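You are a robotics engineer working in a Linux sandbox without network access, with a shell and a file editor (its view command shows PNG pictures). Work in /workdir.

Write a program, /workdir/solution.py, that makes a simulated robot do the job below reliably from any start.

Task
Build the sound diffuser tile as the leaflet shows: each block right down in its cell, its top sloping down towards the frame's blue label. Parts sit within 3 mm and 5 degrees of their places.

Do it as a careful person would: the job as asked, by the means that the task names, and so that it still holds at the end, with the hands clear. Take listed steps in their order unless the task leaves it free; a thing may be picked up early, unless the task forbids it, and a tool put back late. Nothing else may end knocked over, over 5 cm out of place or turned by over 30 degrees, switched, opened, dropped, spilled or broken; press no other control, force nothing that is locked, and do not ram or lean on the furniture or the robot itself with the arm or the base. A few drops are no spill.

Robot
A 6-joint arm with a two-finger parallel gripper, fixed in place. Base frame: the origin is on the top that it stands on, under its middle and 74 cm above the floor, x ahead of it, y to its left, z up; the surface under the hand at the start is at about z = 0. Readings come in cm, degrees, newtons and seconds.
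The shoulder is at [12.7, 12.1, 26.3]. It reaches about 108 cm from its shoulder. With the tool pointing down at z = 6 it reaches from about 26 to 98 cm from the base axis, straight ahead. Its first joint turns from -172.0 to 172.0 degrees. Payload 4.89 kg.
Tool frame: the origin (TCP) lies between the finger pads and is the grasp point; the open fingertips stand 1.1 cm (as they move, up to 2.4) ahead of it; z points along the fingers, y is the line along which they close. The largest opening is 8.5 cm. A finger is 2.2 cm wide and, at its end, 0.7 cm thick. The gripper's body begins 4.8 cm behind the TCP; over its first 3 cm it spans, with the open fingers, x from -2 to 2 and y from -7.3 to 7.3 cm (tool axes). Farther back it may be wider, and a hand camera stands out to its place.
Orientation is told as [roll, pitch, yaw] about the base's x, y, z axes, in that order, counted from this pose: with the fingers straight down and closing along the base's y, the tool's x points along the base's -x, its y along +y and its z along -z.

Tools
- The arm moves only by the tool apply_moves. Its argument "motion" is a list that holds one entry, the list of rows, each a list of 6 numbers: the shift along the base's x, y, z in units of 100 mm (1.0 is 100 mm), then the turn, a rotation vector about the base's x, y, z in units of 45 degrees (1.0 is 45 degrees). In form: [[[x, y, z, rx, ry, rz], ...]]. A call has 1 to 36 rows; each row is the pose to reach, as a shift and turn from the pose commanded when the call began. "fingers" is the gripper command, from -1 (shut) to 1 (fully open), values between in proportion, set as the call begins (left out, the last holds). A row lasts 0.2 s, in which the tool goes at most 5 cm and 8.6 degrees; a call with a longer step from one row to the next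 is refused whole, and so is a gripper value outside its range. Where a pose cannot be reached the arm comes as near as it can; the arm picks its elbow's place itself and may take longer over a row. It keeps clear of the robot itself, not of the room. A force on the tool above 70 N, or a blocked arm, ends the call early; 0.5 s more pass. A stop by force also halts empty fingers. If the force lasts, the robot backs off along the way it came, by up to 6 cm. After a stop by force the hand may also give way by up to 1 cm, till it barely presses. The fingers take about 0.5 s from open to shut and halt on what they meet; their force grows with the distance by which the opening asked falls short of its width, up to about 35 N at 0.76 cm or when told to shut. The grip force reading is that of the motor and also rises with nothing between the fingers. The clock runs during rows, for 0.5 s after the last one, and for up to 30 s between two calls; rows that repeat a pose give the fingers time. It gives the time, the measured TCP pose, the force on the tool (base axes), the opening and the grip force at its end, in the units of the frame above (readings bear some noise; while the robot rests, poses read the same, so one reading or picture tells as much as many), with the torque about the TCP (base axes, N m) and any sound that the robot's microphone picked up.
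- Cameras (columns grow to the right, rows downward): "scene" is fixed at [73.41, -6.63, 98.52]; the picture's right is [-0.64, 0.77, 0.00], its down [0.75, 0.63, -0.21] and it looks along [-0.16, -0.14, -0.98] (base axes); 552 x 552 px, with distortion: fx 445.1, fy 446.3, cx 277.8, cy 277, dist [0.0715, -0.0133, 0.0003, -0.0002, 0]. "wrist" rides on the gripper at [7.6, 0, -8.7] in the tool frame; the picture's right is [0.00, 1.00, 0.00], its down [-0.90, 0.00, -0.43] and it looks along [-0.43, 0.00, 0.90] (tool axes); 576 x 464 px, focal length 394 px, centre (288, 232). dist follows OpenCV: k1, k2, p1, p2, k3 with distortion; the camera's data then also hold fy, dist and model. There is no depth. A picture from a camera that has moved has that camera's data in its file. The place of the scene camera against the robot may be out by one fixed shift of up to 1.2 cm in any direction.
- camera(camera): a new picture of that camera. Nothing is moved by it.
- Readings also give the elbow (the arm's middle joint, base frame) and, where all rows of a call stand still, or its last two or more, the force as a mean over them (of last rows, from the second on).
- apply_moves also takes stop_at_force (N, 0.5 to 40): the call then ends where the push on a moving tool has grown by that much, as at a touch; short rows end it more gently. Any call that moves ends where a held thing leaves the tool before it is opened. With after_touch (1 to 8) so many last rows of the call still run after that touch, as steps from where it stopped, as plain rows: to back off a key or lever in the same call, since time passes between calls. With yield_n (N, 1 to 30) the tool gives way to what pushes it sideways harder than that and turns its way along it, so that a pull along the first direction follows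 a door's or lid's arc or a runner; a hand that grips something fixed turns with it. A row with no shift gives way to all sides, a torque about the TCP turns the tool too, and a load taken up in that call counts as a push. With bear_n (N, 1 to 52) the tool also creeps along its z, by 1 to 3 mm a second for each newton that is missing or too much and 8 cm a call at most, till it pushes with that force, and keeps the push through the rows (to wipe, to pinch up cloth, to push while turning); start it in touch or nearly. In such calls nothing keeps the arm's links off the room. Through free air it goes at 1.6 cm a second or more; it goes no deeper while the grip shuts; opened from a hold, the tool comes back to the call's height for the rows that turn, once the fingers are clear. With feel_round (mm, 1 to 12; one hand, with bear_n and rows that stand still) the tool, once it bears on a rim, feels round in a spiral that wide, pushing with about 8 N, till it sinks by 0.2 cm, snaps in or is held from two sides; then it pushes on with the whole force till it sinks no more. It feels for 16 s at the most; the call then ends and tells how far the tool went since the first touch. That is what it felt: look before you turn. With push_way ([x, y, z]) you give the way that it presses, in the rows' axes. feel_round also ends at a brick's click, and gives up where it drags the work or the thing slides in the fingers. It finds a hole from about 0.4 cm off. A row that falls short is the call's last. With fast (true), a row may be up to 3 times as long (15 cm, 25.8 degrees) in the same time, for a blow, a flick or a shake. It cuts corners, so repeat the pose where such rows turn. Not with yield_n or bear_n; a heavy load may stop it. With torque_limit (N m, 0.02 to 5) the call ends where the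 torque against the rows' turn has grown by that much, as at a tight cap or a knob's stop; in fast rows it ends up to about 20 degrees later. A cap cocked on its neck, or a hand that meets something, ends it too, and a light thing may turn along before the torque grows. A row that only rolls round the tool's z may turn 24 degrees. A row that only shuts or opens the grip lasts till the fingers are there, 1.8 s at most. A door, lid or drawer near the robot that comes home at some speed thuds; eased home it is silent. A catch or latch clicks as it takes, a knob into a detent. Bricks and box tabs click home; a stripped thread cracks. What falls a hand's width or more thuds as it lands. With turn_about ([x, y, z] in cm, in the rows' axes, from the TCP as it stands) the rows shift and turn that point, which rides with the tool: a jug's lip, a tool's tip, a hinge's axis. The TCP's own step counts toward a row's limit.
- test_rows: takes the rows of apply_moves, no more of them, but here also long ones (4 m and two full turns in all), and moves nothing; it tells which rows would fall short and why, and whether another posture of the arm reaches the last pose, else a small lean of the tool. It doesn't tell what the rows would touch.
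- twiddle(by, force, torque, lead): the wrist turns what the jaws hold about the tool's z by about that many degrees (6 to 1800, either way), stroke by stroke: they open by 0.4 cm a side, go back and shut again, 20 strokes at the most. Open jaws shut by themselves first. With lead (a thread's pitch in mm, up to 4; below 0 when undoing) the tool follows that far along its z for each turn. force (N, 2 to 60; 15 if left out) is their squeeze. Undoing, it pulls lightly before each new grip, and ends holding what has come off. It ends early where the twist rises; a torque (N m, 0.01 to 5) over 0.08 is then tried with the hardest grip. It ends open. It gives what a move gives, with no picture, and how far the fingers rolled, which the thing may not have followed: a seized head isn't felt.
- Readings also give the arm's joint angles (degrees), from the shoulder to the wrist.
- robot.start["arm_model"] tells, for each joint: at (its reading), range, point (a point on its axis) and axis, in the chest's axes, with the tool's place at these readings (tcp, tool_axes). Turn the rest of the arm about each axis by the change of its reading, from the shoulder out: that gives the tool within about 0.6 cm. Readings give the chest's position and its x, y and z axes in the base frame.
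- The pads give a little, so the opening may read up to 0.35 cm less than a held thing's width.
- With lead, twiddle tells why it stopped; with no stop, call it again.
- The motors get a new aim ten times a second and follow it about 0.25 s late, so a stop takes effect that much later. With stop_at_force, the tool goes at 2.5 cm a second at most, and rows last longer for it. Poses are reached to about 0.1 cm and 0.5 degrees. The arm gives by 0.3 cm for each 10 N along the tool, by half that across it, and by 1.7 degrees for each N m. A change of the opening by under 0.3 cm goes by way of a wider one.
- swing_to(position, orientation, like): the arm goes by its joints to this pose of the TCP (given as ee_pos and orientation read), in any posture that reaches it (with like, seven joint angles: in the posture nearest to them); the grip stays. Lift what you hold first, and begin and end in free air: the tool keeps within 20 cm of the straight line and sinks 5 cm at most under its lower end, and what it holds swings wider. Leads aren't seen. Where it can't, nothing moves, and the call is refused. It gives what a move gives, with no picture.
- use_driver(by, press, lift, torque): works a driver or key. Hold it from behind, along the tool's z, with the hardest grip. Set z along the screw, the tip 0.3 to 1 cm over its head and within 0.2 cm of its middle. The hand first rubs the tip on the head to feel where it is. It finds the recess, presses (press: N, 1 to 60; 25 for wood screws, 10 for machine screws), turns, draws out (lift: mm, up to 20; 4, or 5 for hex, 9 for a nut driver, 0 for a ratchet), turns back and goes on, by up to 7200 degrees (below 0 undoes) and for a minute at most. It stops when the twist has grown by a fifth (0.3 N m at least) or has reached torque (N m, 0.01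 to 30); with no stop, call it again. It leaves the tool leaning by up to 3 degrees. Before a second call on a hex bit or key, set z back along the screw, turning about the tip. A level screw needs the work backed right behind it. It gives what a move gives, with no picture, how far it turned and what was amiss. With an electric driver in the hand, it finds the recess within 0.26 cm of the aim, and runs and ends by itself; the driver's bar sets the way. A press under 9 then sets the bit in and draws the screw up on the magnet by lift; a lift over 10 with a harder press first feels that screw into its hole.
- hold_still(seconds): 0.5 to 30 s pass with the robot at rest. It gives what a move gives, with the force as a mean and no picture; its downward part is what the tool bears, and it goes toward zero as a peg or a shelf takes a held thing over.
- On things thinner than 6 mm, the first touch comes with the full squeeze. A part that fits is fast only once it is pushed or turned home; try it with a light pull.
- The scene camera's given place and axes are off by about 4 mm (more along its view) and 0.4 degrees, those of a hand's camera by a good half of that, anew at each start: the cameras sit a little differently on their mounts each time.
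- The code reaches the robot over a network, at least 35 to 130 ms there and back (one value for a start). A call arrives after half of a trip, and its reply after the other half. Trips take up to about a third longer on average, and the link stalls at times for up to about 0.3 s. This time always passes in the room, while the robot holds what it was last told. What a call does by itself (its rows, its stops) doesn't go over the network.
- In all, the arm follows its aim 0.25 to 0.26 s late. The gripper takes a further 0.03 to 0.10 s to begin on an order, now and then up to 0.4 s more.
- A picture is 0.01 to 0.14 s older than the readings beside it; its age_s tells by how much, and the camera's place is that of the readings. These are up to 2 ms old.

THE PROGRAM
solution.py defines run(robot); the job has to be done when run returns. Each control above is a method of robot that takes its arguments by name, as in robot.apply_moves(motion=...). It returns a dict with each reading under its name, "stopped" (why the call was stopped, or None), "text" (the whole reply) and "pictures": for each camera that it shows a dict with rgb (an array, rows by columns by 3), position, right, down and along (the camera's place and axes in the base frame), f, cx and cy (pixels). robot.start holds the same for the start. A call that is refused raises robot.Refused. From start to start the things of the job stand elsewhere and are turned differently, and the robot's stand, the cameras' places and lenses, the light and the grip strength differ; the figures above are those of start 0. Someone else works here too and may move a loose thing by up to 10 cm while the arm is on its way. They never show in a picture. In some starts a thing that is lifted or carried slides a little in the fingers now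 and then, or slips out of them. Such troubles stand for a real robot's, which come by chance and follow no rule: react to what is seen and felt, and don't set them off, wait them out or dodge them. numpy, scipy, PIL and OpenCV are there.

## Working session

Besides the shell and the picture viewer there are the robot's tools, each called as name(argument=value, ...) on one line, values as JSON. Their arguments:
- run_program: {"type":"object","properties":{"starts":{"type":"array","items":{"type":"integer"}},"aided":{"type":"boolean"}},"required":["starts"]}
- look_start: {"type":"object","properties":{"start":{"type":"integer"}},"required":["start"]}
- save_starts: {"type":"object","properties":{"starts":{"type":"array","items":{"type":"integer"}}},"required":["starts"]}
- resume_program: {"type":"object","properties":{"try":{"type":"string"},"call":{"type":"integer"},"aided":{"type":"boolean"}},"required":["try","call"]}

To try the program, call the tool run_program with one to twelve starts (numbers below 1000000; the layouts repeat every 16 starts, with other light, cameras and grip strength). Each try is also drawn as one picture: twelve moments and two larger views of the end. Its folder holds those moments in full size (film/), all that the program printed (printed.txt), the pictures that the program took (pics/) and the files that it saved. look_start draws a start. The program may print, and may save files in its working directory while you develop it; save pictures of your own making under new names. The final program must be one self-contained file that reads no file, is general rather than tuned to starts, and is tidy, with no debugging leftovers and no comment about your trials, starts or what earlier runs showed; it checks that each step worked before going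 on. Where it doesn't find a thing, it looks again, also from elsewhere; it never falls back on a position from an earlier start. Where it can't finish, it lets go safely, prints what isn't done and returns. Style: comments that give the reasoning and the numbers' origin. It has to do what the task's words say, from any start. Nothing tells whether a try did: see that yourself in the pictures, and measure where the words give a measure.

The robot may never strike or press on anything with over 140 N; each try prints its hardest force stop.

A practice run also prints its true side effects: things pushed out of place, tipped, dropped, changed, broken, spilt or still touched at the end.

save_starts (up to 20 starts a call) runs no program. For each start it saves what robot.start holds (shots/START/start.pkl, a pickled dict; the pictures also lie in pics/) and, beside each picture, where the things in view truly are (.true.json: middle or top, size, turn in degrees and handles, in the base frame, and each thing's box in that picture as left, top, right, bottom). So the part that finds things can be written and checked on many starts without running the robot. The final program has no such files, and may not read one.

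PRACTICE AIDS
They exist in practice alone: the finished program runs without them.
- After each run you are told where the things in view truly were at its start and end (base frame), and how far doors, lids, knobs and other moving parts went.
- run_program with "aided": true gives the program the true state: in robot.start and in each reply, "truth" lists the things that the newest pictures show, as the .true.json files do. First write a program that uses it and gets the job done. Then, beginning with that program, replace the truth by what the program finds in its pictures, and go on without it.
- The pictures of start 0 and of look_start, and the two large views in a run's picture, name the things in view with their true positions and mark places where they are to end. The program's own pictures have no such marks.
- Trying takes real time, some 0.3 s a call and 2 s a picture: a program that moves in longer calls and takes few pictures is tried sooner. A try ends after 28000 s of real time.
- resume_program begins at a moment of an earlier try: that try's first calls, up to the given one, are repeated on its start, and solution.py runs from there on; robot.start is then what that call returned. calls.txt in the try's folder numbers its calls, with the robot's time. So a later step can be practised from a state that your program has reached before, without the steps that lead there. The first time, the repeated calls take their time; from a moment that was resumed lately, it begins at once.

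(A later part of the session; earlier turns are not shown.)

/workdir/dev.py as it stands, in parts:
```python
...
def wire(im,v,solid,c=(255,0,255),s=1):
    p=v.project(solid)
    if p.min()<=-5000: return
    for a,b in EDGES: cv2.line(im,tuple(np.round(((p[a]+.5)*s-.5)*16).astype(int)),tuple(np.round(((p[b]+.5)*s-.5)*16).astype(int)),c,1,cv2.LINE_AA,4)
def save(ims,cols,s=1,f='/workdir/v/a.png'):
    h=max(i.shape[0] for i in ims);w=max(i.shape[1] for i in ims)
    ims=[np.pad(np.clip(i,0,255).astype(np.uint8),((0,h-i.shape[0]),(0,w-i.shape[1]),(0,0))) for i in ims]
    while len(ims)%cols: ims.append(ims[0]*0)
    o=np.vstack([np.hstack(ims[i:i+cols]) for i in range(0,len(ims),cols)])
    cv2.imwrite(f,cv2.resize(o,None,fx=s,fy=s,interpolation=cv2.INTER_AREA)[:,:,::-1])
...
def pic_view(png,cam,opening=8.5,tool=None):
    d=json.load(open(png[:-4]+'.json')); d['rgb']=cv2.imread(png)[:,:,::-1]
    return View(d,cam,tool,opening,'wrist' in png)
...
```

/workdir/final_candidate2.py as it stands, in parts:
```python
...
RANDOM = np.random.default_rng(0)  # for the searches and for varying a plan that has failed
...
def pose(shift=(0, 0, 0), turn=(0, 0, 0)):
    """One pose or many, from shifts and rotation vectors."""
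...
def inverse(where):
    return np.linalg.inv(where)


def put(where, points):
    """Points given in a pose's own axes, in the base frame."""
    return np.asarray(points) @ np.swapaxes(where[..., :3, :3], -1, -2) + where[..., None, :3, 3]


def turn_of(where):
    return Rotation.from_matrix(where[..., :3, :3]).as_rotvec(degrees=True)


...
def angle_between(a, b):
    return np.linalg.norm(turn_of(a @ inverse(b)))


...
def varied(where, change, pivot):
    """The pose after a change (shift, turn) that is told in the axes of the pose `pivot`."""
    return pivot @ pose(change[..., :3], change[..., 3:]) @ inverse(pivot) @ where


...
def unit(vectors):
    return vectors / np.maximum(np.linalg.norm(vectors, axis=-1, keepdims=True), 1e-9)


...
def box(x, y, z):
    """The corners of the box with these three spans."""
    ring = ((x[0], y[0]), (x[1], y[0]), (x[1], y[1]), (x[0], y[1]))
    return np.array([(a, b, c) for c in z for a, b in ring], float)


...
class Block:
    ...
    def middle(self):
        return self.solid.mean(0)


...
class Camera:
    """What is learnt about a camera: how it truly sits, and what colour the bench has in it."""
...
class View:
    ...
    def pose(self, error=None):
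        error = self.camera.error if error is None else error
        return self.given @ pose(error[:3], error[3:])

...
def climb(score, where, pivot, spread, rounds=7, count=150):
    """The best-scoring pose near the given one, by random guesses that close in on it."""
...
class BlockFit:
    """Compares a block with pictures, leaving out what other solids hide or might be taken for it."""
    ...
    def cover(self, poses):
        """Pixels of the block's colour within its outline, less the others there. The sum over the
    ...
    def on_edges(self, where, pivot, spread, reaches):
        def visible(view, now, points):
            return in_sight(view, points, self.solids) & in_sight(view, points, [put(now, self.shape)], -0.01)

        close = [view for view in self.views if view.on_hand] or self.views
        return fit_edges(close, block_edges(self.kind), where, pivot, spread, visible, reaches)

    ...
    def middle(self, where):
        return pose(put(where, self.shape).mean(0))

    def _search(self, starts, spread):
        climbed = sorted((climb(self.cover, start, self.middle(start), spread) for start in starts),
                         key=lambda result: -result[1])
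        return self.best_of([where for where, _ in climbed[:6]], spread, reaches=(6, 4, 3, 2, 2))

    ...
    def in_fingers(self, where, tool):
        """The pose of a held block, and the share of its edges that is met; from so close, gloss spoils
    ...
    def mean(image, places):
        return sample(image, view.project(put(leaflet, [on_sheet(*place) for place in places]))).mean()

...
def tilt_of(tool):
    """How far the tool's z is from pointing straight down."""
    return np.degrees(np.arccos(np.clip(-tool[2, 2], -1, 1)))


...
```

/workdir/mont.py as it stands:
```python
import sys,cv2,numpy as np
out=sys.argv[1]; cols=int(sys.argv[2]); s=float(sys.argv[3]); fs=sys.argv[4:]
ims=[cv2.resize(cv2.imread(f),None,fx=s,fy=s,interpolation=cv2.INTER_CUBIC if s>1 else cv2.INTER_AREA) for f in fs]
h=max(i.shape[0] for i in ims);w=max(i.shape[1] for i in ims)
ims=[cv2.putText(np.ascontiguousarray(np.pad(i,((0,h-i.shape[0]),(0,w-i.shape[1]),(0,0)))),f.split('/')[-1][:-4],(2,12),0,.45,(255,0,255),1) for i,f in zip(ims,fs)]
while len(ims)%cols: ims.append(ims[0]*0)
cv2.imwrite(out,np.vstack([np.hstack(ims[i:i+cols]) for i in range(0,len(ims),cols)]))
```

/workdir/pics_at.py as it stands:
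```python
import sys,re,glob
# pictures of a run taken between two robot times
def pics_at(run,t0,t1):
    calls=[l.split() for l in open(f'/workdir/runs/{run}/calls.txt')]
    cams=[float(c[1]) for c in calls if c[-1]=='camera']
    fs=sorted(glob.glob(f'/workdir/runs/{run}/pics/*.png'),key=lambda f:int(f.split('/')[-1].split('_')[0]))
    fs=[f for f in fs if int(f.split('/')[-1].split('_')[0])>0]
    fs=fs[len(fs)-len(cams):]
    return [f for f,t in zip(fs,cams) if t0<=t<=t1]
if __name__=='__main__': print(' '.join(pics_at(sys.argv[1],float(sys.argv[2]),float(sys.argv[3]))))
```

View /workdir/v/a.png

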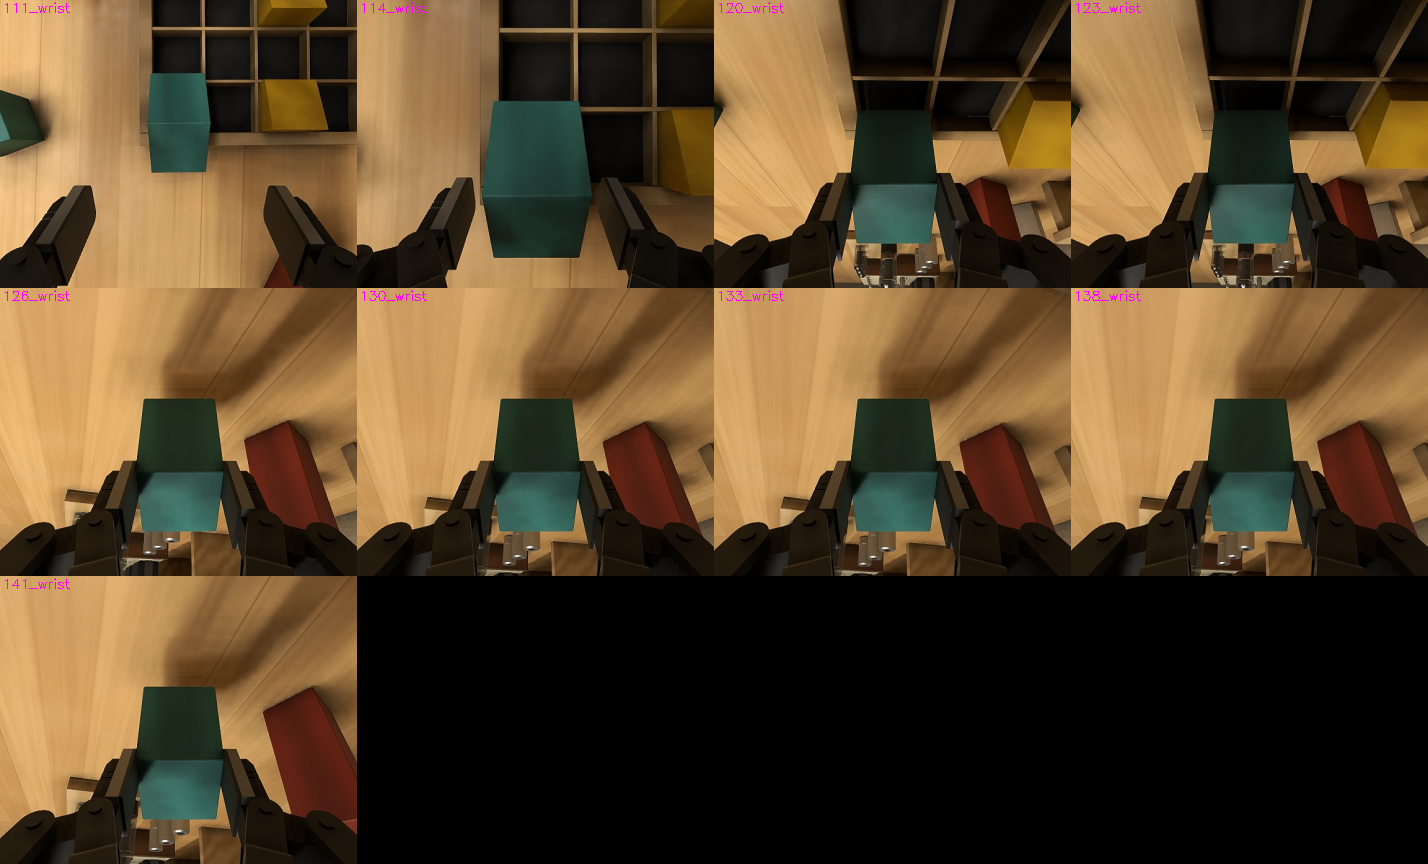

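```bash
cd /workdir; cat dev.py | head -80; cat runs/039_start212/pics/114_wrist.json; ls *.py | tr '\n' ' '
```

```text
import glob,pickle,json,time,sys
import numpy as np
np.set_printoptions(precision=2,suppress=True,linewidth=200)
for f in sorted(glob.glob('/workdir/src/[a-y]_*.py')): exec(compile(open(f).read(),f,'exec'))
KN={'short':'yellow','medium':'teal','tall':'white','tallest':'red'}
def tool_of(r): return pose(r['ee_pos'],Rotation.from_euler('xyz',r['orientation'],degrees=True).as_rotvec(degrees=True))@TOOL_DOWN
COL={'yellow':(255,230,0),'teal':(0,220,220),'white':(255,255,255),'red':(255,0,0),'blue':(0,0,255),'dark':(150,0,150),'wood':(70,50,20)}
def classes(v):
    o=sum(v.colour[k][...,None]*np.array(c) for k,c in COL.items())+(1-v.open)[...,None]*np.array([0,90,0])
    return np.clip(o,0,255).astype(np.uint8)
def wire(im,v,solid,c=(255,0,255),s=1):
    p=v.project(solid)
    if p.min()<=-5000: return
    for a,b in EDGES: cv2.line(im,tuple(np.round(((p[a]+.5)*s-.5)*16).astype(int)),tuple(np.round(((p[b]+.5)*s-.5)*16).astype(int)),c,1,cv2.LINE_AA,4)
def save(ims,cols,s=1,f='/workdir/v/a.png'):
    h=max(i.shape[0] for i in ims);w=max(i.shape[1] for i in ims)
    ims=[np.pad(np.clip(i,0,255).astype(np.uint8),((0,h-i.shape[0]),(0,w-i.shape[1]),(0,0))) for i in ims]
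    while len(ims)%cols: ims.append(ims[0]*0)
    o=np.vstack([np.hstack(ims[i:i+cols]) for i in range(0,len(ims),cols)])
    cv2.imwrite(f,cv2.resize(o,None,fx=s,fy=s,interpolation=cv2.INTER_AREA)[:,:,::-1])
def things(s):
    T={}
    for c in ('scene','wrist'):
        for t in json.load(open(f'/workdir/shots/{s}/pics/000_{c}.true.json'))['things']: T[(t['name'],tuple(t['centre']))]=t
    return list(T.values())
def true_frame(T):
    f=[t for t in T if t['name']=='diffuser frame']
    return flat_pose(f[0]['centre'][0],f[0]['centre'][1],f[0]['yaw']) if f else None
def true_blocks(T): return [Block(KN[t['name'].split()[0]],flat_pose(t['centre'][0],t['centre'][1],t['yaw'])) for t in T if t['name'].endswith('diffuser block')]
def tones(v):
    logs=np.log(v.image+4); tone=np.dstack([logs[...,0]-logs[...,1],logs[...,1]-logs[...,2],logs[...,1]])
    return (tone-v.camera.wood).astype(np.float32)
def start_view(s,c='scene'):
    d=pickle.load(open(f'/workdir/shots/{s}/start.pkl','rb')); return View(d['pictures'][c],Camera(.9),tool_of(d),8.5,c=='wrist')
def log_views(s):
    L=pickle.load(open(f'/workdir/runs/004_start{s}/log.pkl','rb')); cams={'scene':Camera(.9),'wrist':Camera(.3)}; V=[]; T={}
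    for r in L[1:]:
        n=list(r['pictures'])[0]; v=View(r['pictures'][n],cams[n],tool_of(r['arm']),8.5,n=='wrist'); v.tag=r['tag']; V.append(v)
        for t in r['truth']: T[(t['name'],tuple(t['centre']))]=t
    return V,list(T.values())
def pic_view(png,cam,opening=8.5,tool=None):
    d=json.load(open(png[:-4]+'.json')); d['rgb']=cv2.imread(png)[:,:,::-1]
    return View(d,cam,tool,opening,'wrist' in png)
def note(*a): pass
PLAN={c:{'w':'white','y':'yellow','r':'red','t':'teal'}[k] for c,k in zip(CELLS,'wyrt-rtwtyw-') if k!='-'}
import re
def all_things(s): return list({(t['name'],tuple(np.round(t['centre'],0))):t for t in things(s%16)+things(s%16+16)}.values())
def run_cam(run):
    l=[l for l in open(f'/workdir/runs/{run}/log.txt') if ' cameras ' in l][0]; a,b=re.findall(r'\[([^\]]*)\]',l)
    w,s=Camera(.3),Camera(.9); w.error=np.array(a.split(),float); s.error=np.array(b.split(),float); return w,s
def run_views(run,name='wrist'):
    cam=run_cam(run)[name!='wrist']
    for f in sorted(glob.glob(f'/workdir/runs/{run}/pics/*_{name}.png')):
        v=pic_view(f,cam,6.5); v.tag=f.split('/')[-1][:3]; yield v
def surveys(run,most=99):
    """groups of survey views (wrist+scene) of a run"""
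    w,s=run_cam(run); out=[]; cur=[]; last=None
    fs=sorted(glob.glob(f'/workdir/runs/{run}/pics/*.png'))
    for f in fs[3:]:
        if 'wrist' in f:
            v=pic_view(f,w,8.5); last=v
            if v.given[2,3]>40 and int(f.split('/')[-1][:3])>19: cur.append(v)
            else: cur=[]
        elif cur: v=pic_view(f,s,8.5,last.tool); cur.append(v)
        else: continue
        v.tag=f.split('/')[-1][:3]
        if len(cur)==5: out.append(cur); cur=[]
        if len(out)>=most: break
    return out
{"position": [27.85, -47.93, 17.47], "right": [0.9993, 0.0374, 0.0033], "down": [0.0375, -0.9992, -0.0114], "along": [0.0028, 0.0114, -0.9999], "f": 393.9, "cx": 288.0, "cy": 232.0, "age_s": 0.118}chk.py dbg.py dev.py drops1.py dry.py e1.py e2.py e3.py ed.py exp1.py exp2.py exp3.py exp3b.py exp_common.py final_candidate1.py final_candidate2.py geo0.py harness.py harness2.py harness3.py harness4.py holds.py holds2.py kin0.py lib0.py mkprobe.py mont.py pics_at.py probe2.py probe3.py solution.py sv.py t1.py t10.py t11.py t12.py t13.py t14.py t15.py t16.py t17.py t18.py t19.py t2.py t20.py t21.py t22.py t23.py t24.py t25.py t26.py t27.py t28.py t29.py t3.py t30.py t31.py t32.py t33.py t34.py t35.py t36.py t37.py t38.py t4.py t40.py t41.py t42.py t43.py t44.py t45.py t46.py t47.py t48.py t49.py t5.py t50.py t51.py t52.py t53.py t54.py t6.py t7.py t8.py t9.py 
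```

```bash
cd /workdir; cat > t55.py <<'E'
from dev import *
R='/workdir/runs/039_start212/pics/'
cam=Camera(.3)
v0=pic_view(R+'111_wrist.png',cam,8.5); v1=pic_view(R+'114_wrist.png',cam,6.5); v2=pic_view(R+'120_wrist.png',cam,4.3); v3=pic_view(R+'126_wrist.png',cam,4.3)
for v in (v0,v1,v2,v3): print(v.tool[:3,3],tilt_of(v.tool))
near=put(v1.tool,[(0,0,1.5)])[0]
print(near)
fit=BlockFit('teal',[v0,v1],near,[],[])
import itertools
fit.solids=[box((1000,1001),(0,1),(0,1))]
turns = Rotation.random(6000, RANDOM).as_rotvec(degrees=True)
poses = pose(near + RANDOM.normal(size=turns.shape), turns) @ pose(-fit.shape.mean(0))
spread = np.array([0.8, 0.8, 0.8, 12, 12, 12])
tops = poses[np.argsort(-fit.cover(poses))[:12]]
where, _ = max((climb(fit.cover, top, fit.middle(top), spread, 12) for top in tops), key=lambda r: r[1])
alike = Rotation.create_group("D4").as_rotvec(degrees=True); m=fit.shape.mean(0)
res=[]
for s in where@pose(m,alike)@pose(-m):
    w,q=fit._search(s[None],spread/2); res.append((q,w)); print(round(q,2),(inverse(v1.tool)@w)[:3,2],(inverse(v1.tool)@w)[:3,1],put(inverse(v1.tool)@w,[m])[0])
res.sort(key=lambda r:-r[0])
ims=[]
w=res[0][1]
for v in (v0,v1):
    im=v.image.copy().astype(np.uint8); wire(im,v,put(w,fit.shape)); ims.append(im)
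held=inverse(v1.tool)@w
np.save('/tmp/held212.npy',held)
for v in (v2,v3):
    wh=v.tool@held
    f,q=BlockFit('teal',[v],wh[:3,3],[],[]).in_fingers(wh,v.tool)
    print('hold',q,(inverse(v.tool)@f)[:3,3]-held[:3,3],angle_between(f,wh))
    im=v.image.copy().astype(np.uint8); wire(im,v,put(wh,fit.shape)); wire(im,v,put(f,fit.shape),(0,255,0)); ims.append(im)
save(ims,2,1)
E
python t55.py
```

```text
[ 27.98 -54.54  13.77] 25.905134652524026
[ 28.   -50.91   6.36] 26.15060057397162
[ 27.93 -47.27   9.66] 30.083962699910888
[ 27.81 -59.38   9.53] 29.99451383785768
[ 27.98 -50.25   5.02]
0.89 [-0.54  0.   -0.84] [-0.84 -0.    0.54] [0.69 0.05 2.42]
0.66 [-0.58 -0.01 -0.82] [-0.04  1.    0.02] [ 0.61 -0.    2.07]
0.65 [-0.62 -0.01 -0.79] [ 0.79 -0.03 -0.62] [0.62 0.11 2.13]
0.69 [-0.5   0.01 -0.87] [-0.1  -0.99  0.05] [0.69 0.24 2.27]
0.68 [ 0.53 -0.    0.85] [ 0.85 -0.04 -0.53] [0.22 0.12 1.71]
0.64 [ 0.42 -0.02  0.91] [ 0.   -1.   -0.02] [0.48 0.06 1.77]
0.65 [ 0.3  -0.04  0.95] [-0.95 -0.02  0.3 ] [0.58 0.03 1.9 ]
0.65 [ 0.49 -0.01  0.87] [-0.    1.    0.01] [0.49 0.05 2.04]
hold 0.43308940406206314 [ 0.34 -0.03  0.58] 1.8015987912903675
hold 0.52010514643029 [ 0.73 -0.04  0.19] 3.0683800894281643
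```

View /workdir/v/a.png

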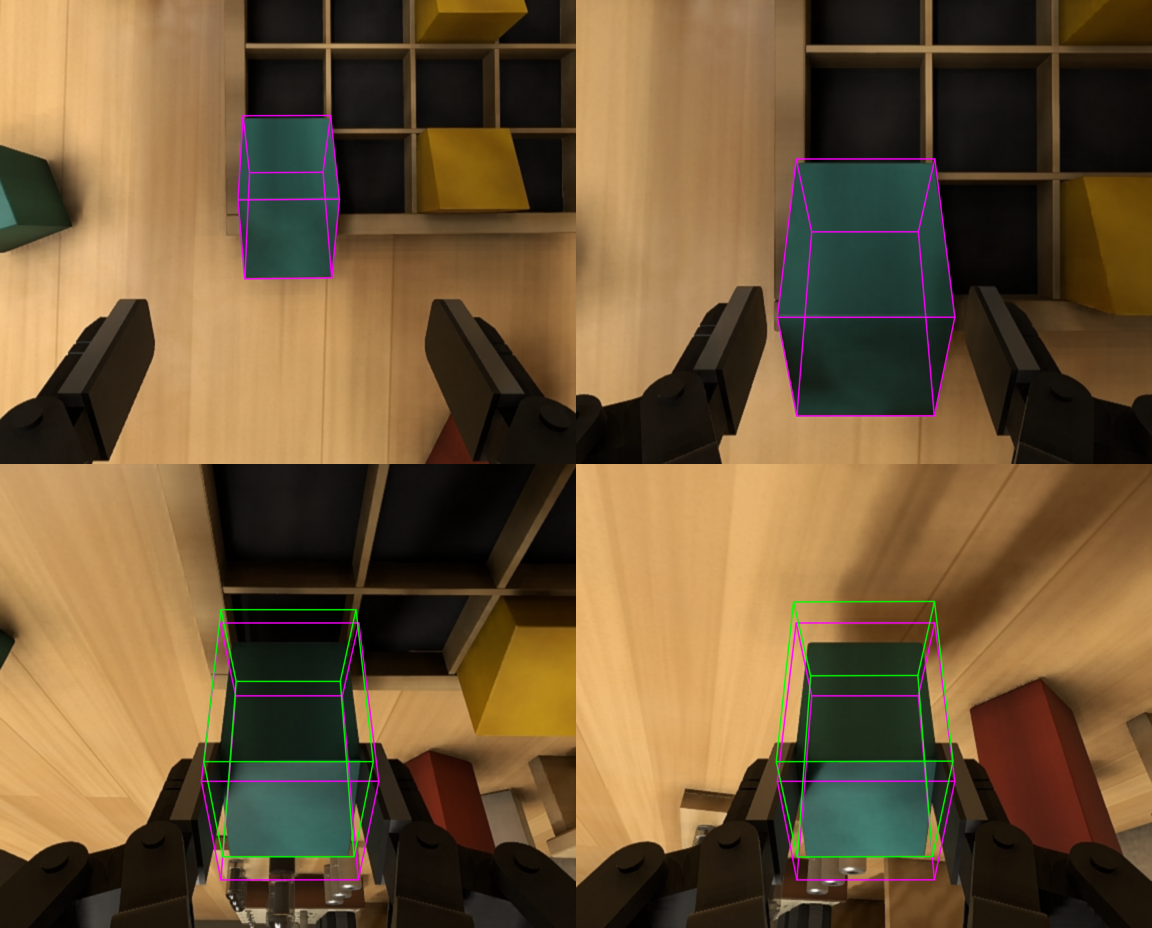

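```bash
cd /workdir; cat >> t55.py <<'E'
# slide along the 'down' of the grip
for v in (v2,v3):
    wh=v.tool@held; fit=BlockFit('teal',[v],wh[:3,3],[],[])
    pads=v.tool@pose((0,0,1.2)); down=unit(-v1.tool[2,:3]*(1,0,1)); print('down then',down,'now',unit(-v.tool[2,:3]*(1,0,1)))
    spread = np.array([0.3, 0.08, 0.3, 0.5, 3, 0.5])
    for s in np.arange(0,3.6,0.5):
        f,q=fit.on_edges(varied(wh,np.r_[s*down,0,0,0],pads),pads,spread,(10,6,4,2,2))
        ch=inverse(pads)@f@inverse(wh)@pads
        print(s,round(q,2),ch[:3,3],turn_of(ch))
E
python t55.py | tail -18; cat runs/039_start208/printed.txt; sed -n 60,76p runs/039_start208/calls.txt;  python mont.py v/a.png 4 0.62 $(python pics_at.py 039_start208 165 205)
```

```text
down then [-0.44 -0.    0.9 ] now [0.5  0.   0.87]
0.0 0.21 [-0.14 -0.02  0.11] [ 0.14 -0.15 -0.27]
0.5 0.24 [-0.2  -0.05  0.41] [ 0.28 -0.7  -0.37]
1.0 0.65 [-1.3   0.    2.07] [-0.05  0.96  0.  ]
1.5 0.76 [-1.06  0.    2.08] [ 0.04 -4.19  0.07]
2.0 0.78 [-1.08 -0.    2.09] [ 0.06 -4.27  0.09]
2.5 0.78 [-1.09 -0.    2.11] [ 0.06 -4.33  0.08]
3.0 0.76 [-1.13 -0.    2.15] [ 0.03 -4.51 -0.  ]
3.5 0.75 [-1.22 -0.03  2.25] [ 0.09 -4.92 -0.07]
down then [-0.44 -0.    0.9 ] now [0.5  0.   0.87]
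0.0 0.31 [-0.06  0.   -0.11] [ 0.08  0.99 -0.08]
0.5 0.28 [-0.19 -0.03  0.31] [0.01 1.7  0.05]
1.0 0.4 [-0.48 -0.09  1.2 ] [0.05 3.64 0.1 ]
1.5 0.77 [-1.06  0.    2.08] [-0.02 -4.41  0.06]
2.0 0.77 [-1.08  0.    2.09] [-0.02 -4.57  0.06]
2.5 0.68 [-1.14 -0.    2.15] [-0.15 -4.93  0.16]
3.0 0.66 [-1.22 -0.01  2.25] [-0.18 -5.25  0.25]
3.5 0.66 [-1.23 -0.02  2.26] [-0.1  -5.23  0.18]
Looking again: the block was lost in lifting it.
The tile is built.
60 170.5 s apply_moves
61 174.0 s apply_moves
62 175.4 s apply_moves
63 175.5 s camera
64 177.9 s apply_moves
65 181.4 s apply_moves
66 181.5 s camera
67 183.3 s apply_moves
68 185.3 s apply_moves
69 186.5 s apply_moves
70 189.1 s apply_moves
71 190.1 s apply_moves
72 191.5 s apply_moves
73 194.9 s apply_moves
74 198.3 s apply_moves
75 198.4 s camera
76 198.5 s camera
```

View /workdir/v/a.png

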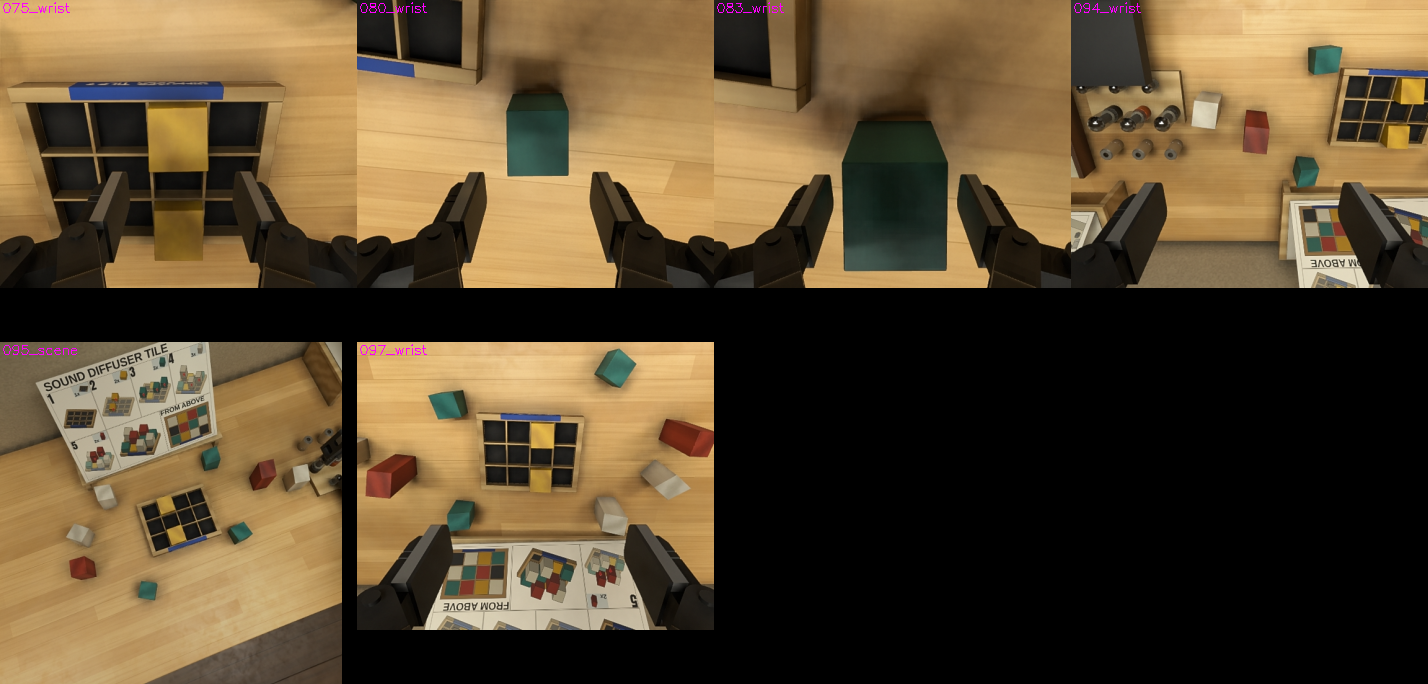

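```bash
cd /workdir; cat > solution.py <<'E'
def run(robot):
    print(robot.start.get("stopped"), robot.start.get("text"))
E
wc -l runs/039_start208/calls.txt; awk '{printf "%s:%s%s ", $1,$2,substr($4,1,1)}' runs/039_start208/calls.txt | fold -w 200; ls runs/039_start208
```

```text
215 runs/039_start208/calls.txt
1:1.6a 2:3.8a 3:3.9c 4:8.3a 5:8.4c 6:11.7a 7:11.7c 8:14.8a 9:14.9c 10:18.9a 11:18.9c 12:22.9a 13:23.0c 14:27.6a 15:30.8a 16:30.8c 17:34.9a 18:35.0c 19:35.1c 20:38.2a 21:38.3c 22:41.3a 23:41.3c 24:41.5
c 25:65.3a 26:66.9a 27:67.0c 28:69.1a 29:72.7a 30:72.8c 31:74.6a 32:76.2a 33:79.2a 34:82.0a 35:86.0a 36:86.1c 37:91.7a 38:94.2a 39:111.6a 40:113.2a 41:115.2a 42:115.3c 43:119.3a 44:121.0a 45:121.1c 46
:123.3a 47:127.1a 48:127.2c 49:128.5a 50:130.1a 51:133.9a 52:137.9a 53:138.0c 54:143.5a 55:146.1a 56:162.9a 57:164.5a 58:166.5a 59:166.6c 60:170.5a 61:174.0a 62:175.4a 63:175.5c 64:177.9a 65:181.4a 66
:181.5c 67:183.3a 68:185.3a 69:186.5a 70:189.1a 71:190.1a 72:191.5a 73:194.9a 74:198.3a 75:198.4c 76:198.5c 77:201.7a 78:201.8c 79:205.7a 80:209.5a 81:209.6c 82:209.8c 83:232.1a 84:232.2c 85:234.5a 86
:238.1a 87:238.2c 88:239.9a 89:241.6a 90:245.4a 91:249.2a 92:253.3a 93:253.4c 94:259.0a 95:261.6a 96:263.8a 97:265.8a 98:265.8c 99:268.2a 100:269.6a 101:269.7c 102:272.1a 103:275.7a 104:275.8c 105:277
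.8a 106:279.4a 107:283.8a 108:285.6a 109:285.7c 110:292.0a 111:295.0a 112:297.6a 113:299.2a 114:301.2a 115:301.3c 116:304.5a 117:304.6c 118:307.0a 119:310.6a 120:310.7c 121:312.0a 122:313.6a 123:316.4
a 124:319.2a 125:322.1a 126:322.1c 127:329.9a 128:332.5a 129:334.1a 130:336.1a 131:336.2c 132:340.0a 133:343.2a 134:343.2c 135:345.8a 136:349.4a 137:349.4c 138:351.2a 139:352.8a 140:357.2a 141:360.1a 
142:360.2c 143:366.9a 144:369.5a 145:371.5a 146:373.5a 147:373.6c 148:376.7a 149:376.8c 150:379.4a 151:383.0a 152:383.1c 153:384.4a 154:386.0a 155:390.2a 156:394.4a 157:396.2a 158:396.3c 159:403.0a 16
0:405.1a 161:407.7a 162:408.9a 163:410.8a 164:411.0c 165:416.1a 166:420.7a 167:420.7c 168:428.0a 169:431.6a 170:431.7c 171:433.1a 172:434.7a 173:438.5a 174:438.6c 175:445.4a 176:448.1a 177:450.7a 178:
452.3a 179:454.3a 180:454.4c 181:458.3a 182:458.4c 183:460.8a 184:464.3a 185:464.4c 186:465.9a 187:467.5a 188:470.9a 189:471.0c 190:478.3a 191:480.9a 192:483.5a 193:487.5a 194:488.6a 195:490.6a 196:49
0.7c 197:494.9a 198:494.9c 199:497.6a 200:501.4a 201:501.4c 202:503.3a 203:504.9a 204:509.3a 205:509.4c 206:516.9a 207:520.9a 208:523.5a 209:525.7a 210:527.7a 211:527.8c 212:531.1a 213:531.2c 214:534.
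8a 215:534.9c calls.txt
film
film.png
pics
printed.txt
solution.py
```

resume_program(try="039_start208", call=68)

```text
start 208: the program ran to its end; ended at 185 s after 0 calls; force stops 1, the hardest at 70 N; side effects: tile block2 is still touched; picture: runs/040_start208/film.png
truly, at the start (base frame, cm): diffuser frame middle [61.9, -28.7, 1.3], turned 178.0 degrees; short diffuser block middle [81.6, -28.3, 2.3], turned -55.0 degrees; short diffuser block middle [33.1, -18.1, 2.3], turned -162.0 degrees; medium diffuser block middle [46.2, -17.1, 3.5], turned 7.0 degrees; medium diffuser block middle [77.6, -12.1, 3.5], turned 60.0 degrees; medium diffuser block middle [45.9, -42.9, 3.5], turned 83.0 degrees; tall diffuser block middle [80.0, -42.1, 4.8], turned -92.0 degrees; tall diffuser block middle [24.5, -27.3, 4.8], turned 172.0 degrees; tall diffuser block middle [90.3, -33.4, 4.8], turned -40.0 degrees; tallest diffuser block middle [34.1, -31.4, 6.0], turned 173.0 degrees; tallest diffuser block middle [92.3, -23.9, 6.0], turned 81.0 degrees
truly, at the end (base frame, cm): diffuser frame middle [62.0, -28.7, 1.3], turned 178.0 degrees; short diffuser block middle [64.3, -33.6, 3.4], turned 178.0 degrees; short diffuser block middle [64.6, -23.9, 3.4], turned 179.0 degrees; medium diffuser block middle [46.8, -18.1, 3.5], turned 6.0 degrees; medium diffuser block middle [77.6, -12.1, 3.5], turned 60.0 degrees; medium diffuser block middle [45.9, -42.9, 3.5], turned 83.0 degrees; tall diffuser block middle [80.0, -42.1, 4.8], turned -92.0 degrees; tall diffuser block middle [24.5, -27.3, 4.8], turned 172.0 degrees; tall diffuser block middle [90.3, -33.4, 4.8], turned -40.0 degrees; tallest diffuser block middle [34.1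, -31.4, 6.0], turned 173.0 degrees; tallest diffuser block middle [92.3, -23.9, 6.0], turned 81.0 degrees; output valve middle [16.4, -29.0, 5.5], turned 180.0 degrees; valve shield middle [15.7, -37.5, 2.7], turned 0.0 degrees; valve rack middle [8.7, -26.0, 0.9], turned 180.0 degrees; leaflet middle [63.2, -57.2, 20.3], turned -179.0 degrees; valve shield middle [8.7, -37.5, 2.7], turned 0.0 degrees
stopped in row 5: the force on the tool passed its limit at 70 N (the readings are from after the stop); the commanded pose is now the measured one time: 185.3
ee_pos: [46.27, -17.13, 9.45]
orientation: [-0.3, 0.0, 96.8]
contact_force: [-0.8, -0.2, 4.1]
ft_torque: [0.02, -0.04, 0.0]
gripper_width: 0.89
grasp_force: 0.1
joint angles: [-41.0, 15.5, 0.0, 133.6, 149.3, 89.8, -137.8]
elbow: [15.18, -6.95, 67.13]
joints allow a turn about the tool's z of: [310.0, -30.0]
chest position: [0.01, -0.01, 26.31]
chest axes: [[1.0, 0.0, 0.0001], [0.0, 1.0, 0.0], [-0.0001, 0.0, 1.0]]
stops so far: 1, the hardest at 70 N
stopped in row 5: the force on the tool passed its limit at 70 N (the readings are from after the stop); the commanded pose is now the measured one
```

View /workdir/runs/040_start208/film.png

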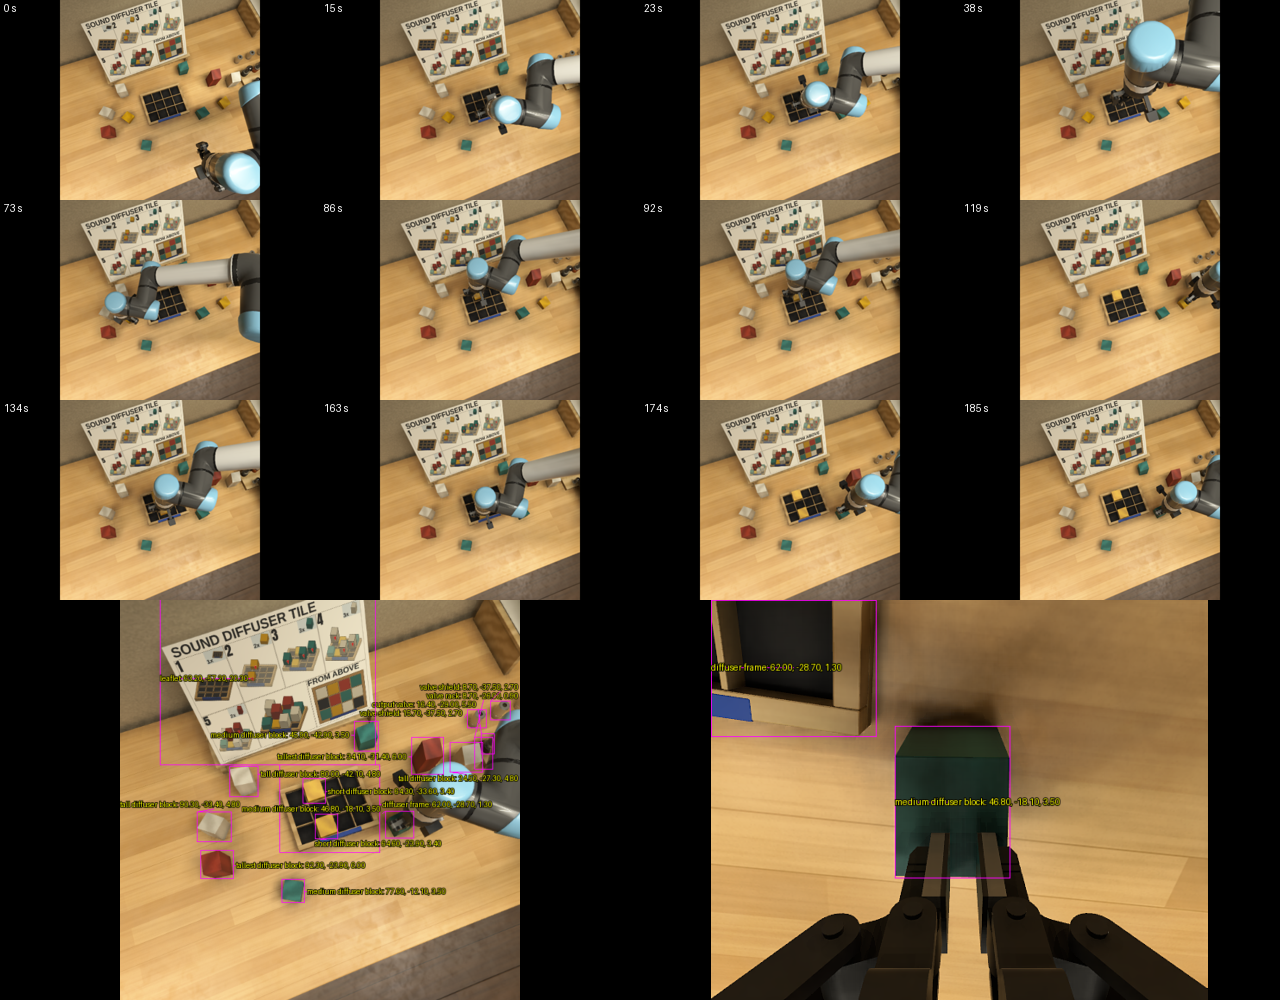

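resume_program(try="039_start208", call=67)

```text
start 208: the program ran to its end; ended at 183 s after 0 calls; force stops 0; side effects: tile block2 is still touched; picture: runs/041_start208/film.png
truly, at the start (base frame, cm): diffuser frame middle [61.9, -28.7, 1.3], turned 178.0 degrees; short diffuser block middle [81.6, -28.3, 2.3], turned -55.0 degrees; short diffuser block middle [33.1, -18.1, 2.3], turned -162.0 degrees; medium diffuser block middle [46.2, -17.1, 3.5], turned 7.0 degrees; medium diffuser block middle [77.6, -12.1, 3.5], turned 60.0 degrees; medium diffuser block middle [45.9, -42.9, 3.5], turned 83.0 degrees; tall diffuser block middle [80.0, -42.1, 4.8], turned -92.0 degrees; tall diffuser block middle [24.5, -27.3, 4.8], turned 172.0 degrees; tall diffuser block middle [90.3, -33.4, 4.8], turned -40.0 degrees; tallest diffuser block middle [34.1, -31.4, 6.0], turned 173.0 degrees; tallest diffuser block middle [92.3, -23.9, 6.0], turned 81.0 degrees
truly, at the end (base frame, cm): diffuser frame middle [62.0, -28.7, 1.3], turned 178.0 degrees; short diffuser block middle [64.3, -33.6, 3.4], turned 178.0 degrees; short diffuser block middle [64.6, -23.9, 3.4], turned 179.0 degrees; medium diffuser block middle [46.2, -17.1, 3.5], turned 7.0 degrees; medium diffuser block middle [77.6, -12.1, 3.5], turned 60.0 degrees; medium diffuser block middle [45.9, -42.9, 3.5], turned 83.0 degrees; tall diffuser block middle [80.0, -42.1, 4.8], turned -92.0 degrees; tall diffuser block middle [24.5, -27.3, 4.8], turned 172.0 degrees; tall diffuser block middle [90.3, -33.4, 4.8], turned -40.0 degrees; tallest diffuser block middle [34.1, -31.4, 6.0], turned 173.0 degrees; tallest diffuser block middle [92.3, -23.9, 6.0], turned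 81.0 degrees; output valve middle [16.4, -29.0, 5.5], turned 180.0 degrees; valve shield middle [15.7, -37.5, 2.7], turned 0.0 degrees; valve rack middle [8.7, -26.0, 0.9], turned 180.0 degrees; valve shield middle [8.7, -37.5, 2.7], turned 0.0 degrees; leaflet middle [63.2, -57.2, 20.3], turned -179.0 degrees
None time: 183.3
ee_pos: [46.16, -16.94, 5.74]
orientation: [-0.1, 0.1, 96.8]
contact_force: [0.1, -0.1, 0.3]
mean force: [-0.18, -0.33, 0.2]
ft_torque: [0.01, 0.02, 0.01]
gripper_width: 4.47
grasp_force: 38.5
joint angles: [-40.8, 21.6, 0.0, 134.7, 156.4, 90.0, -137.6]
elbow: [17.99, -9.97, 65.79]
joints allow a turn about the tool's z of: [310.0, -30.0]
chest position: [0.01, -0.01, 26.31]
chest axes: [[1.0, 0.0, 0.0], [0.0, 1.0, 0.0], [0.0, 0.0, 1.0]]
```

```bash
cd /workdir; cp final_candidate2.py solution.py; cat runs/039_start214/printed.txt; sed -n 22,40p runs/039_start214/calls.txt | tr '\n' ';'; python mont.py v/a.png 4 0.62 $(python pics_at.py 039_start214 34 100)
```

```text
Looking again: the fingers met something.
The tile is built.
22 41.7 s apply_moves;23 45.7 s apply_moves;24 45.8 s camera;25 46.0 s camera;26 69.8 s apply_moves;27 71.4 s apply_moves;28 71.4 s camera;29 73.0 s apply_moves;30 76.6 s apply_moves;31 79.2 s apply_moves;32 80.4 s apply_moves;33 81.8 s apply_moves;34 85.5 s apply_moves;35 85.6 s camera;36 85.7 s camera;37 89.3 s apply_moves;38 92.7 s apply_moves;39 92.8 s camera;40 95.7 s apply_moves;
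```

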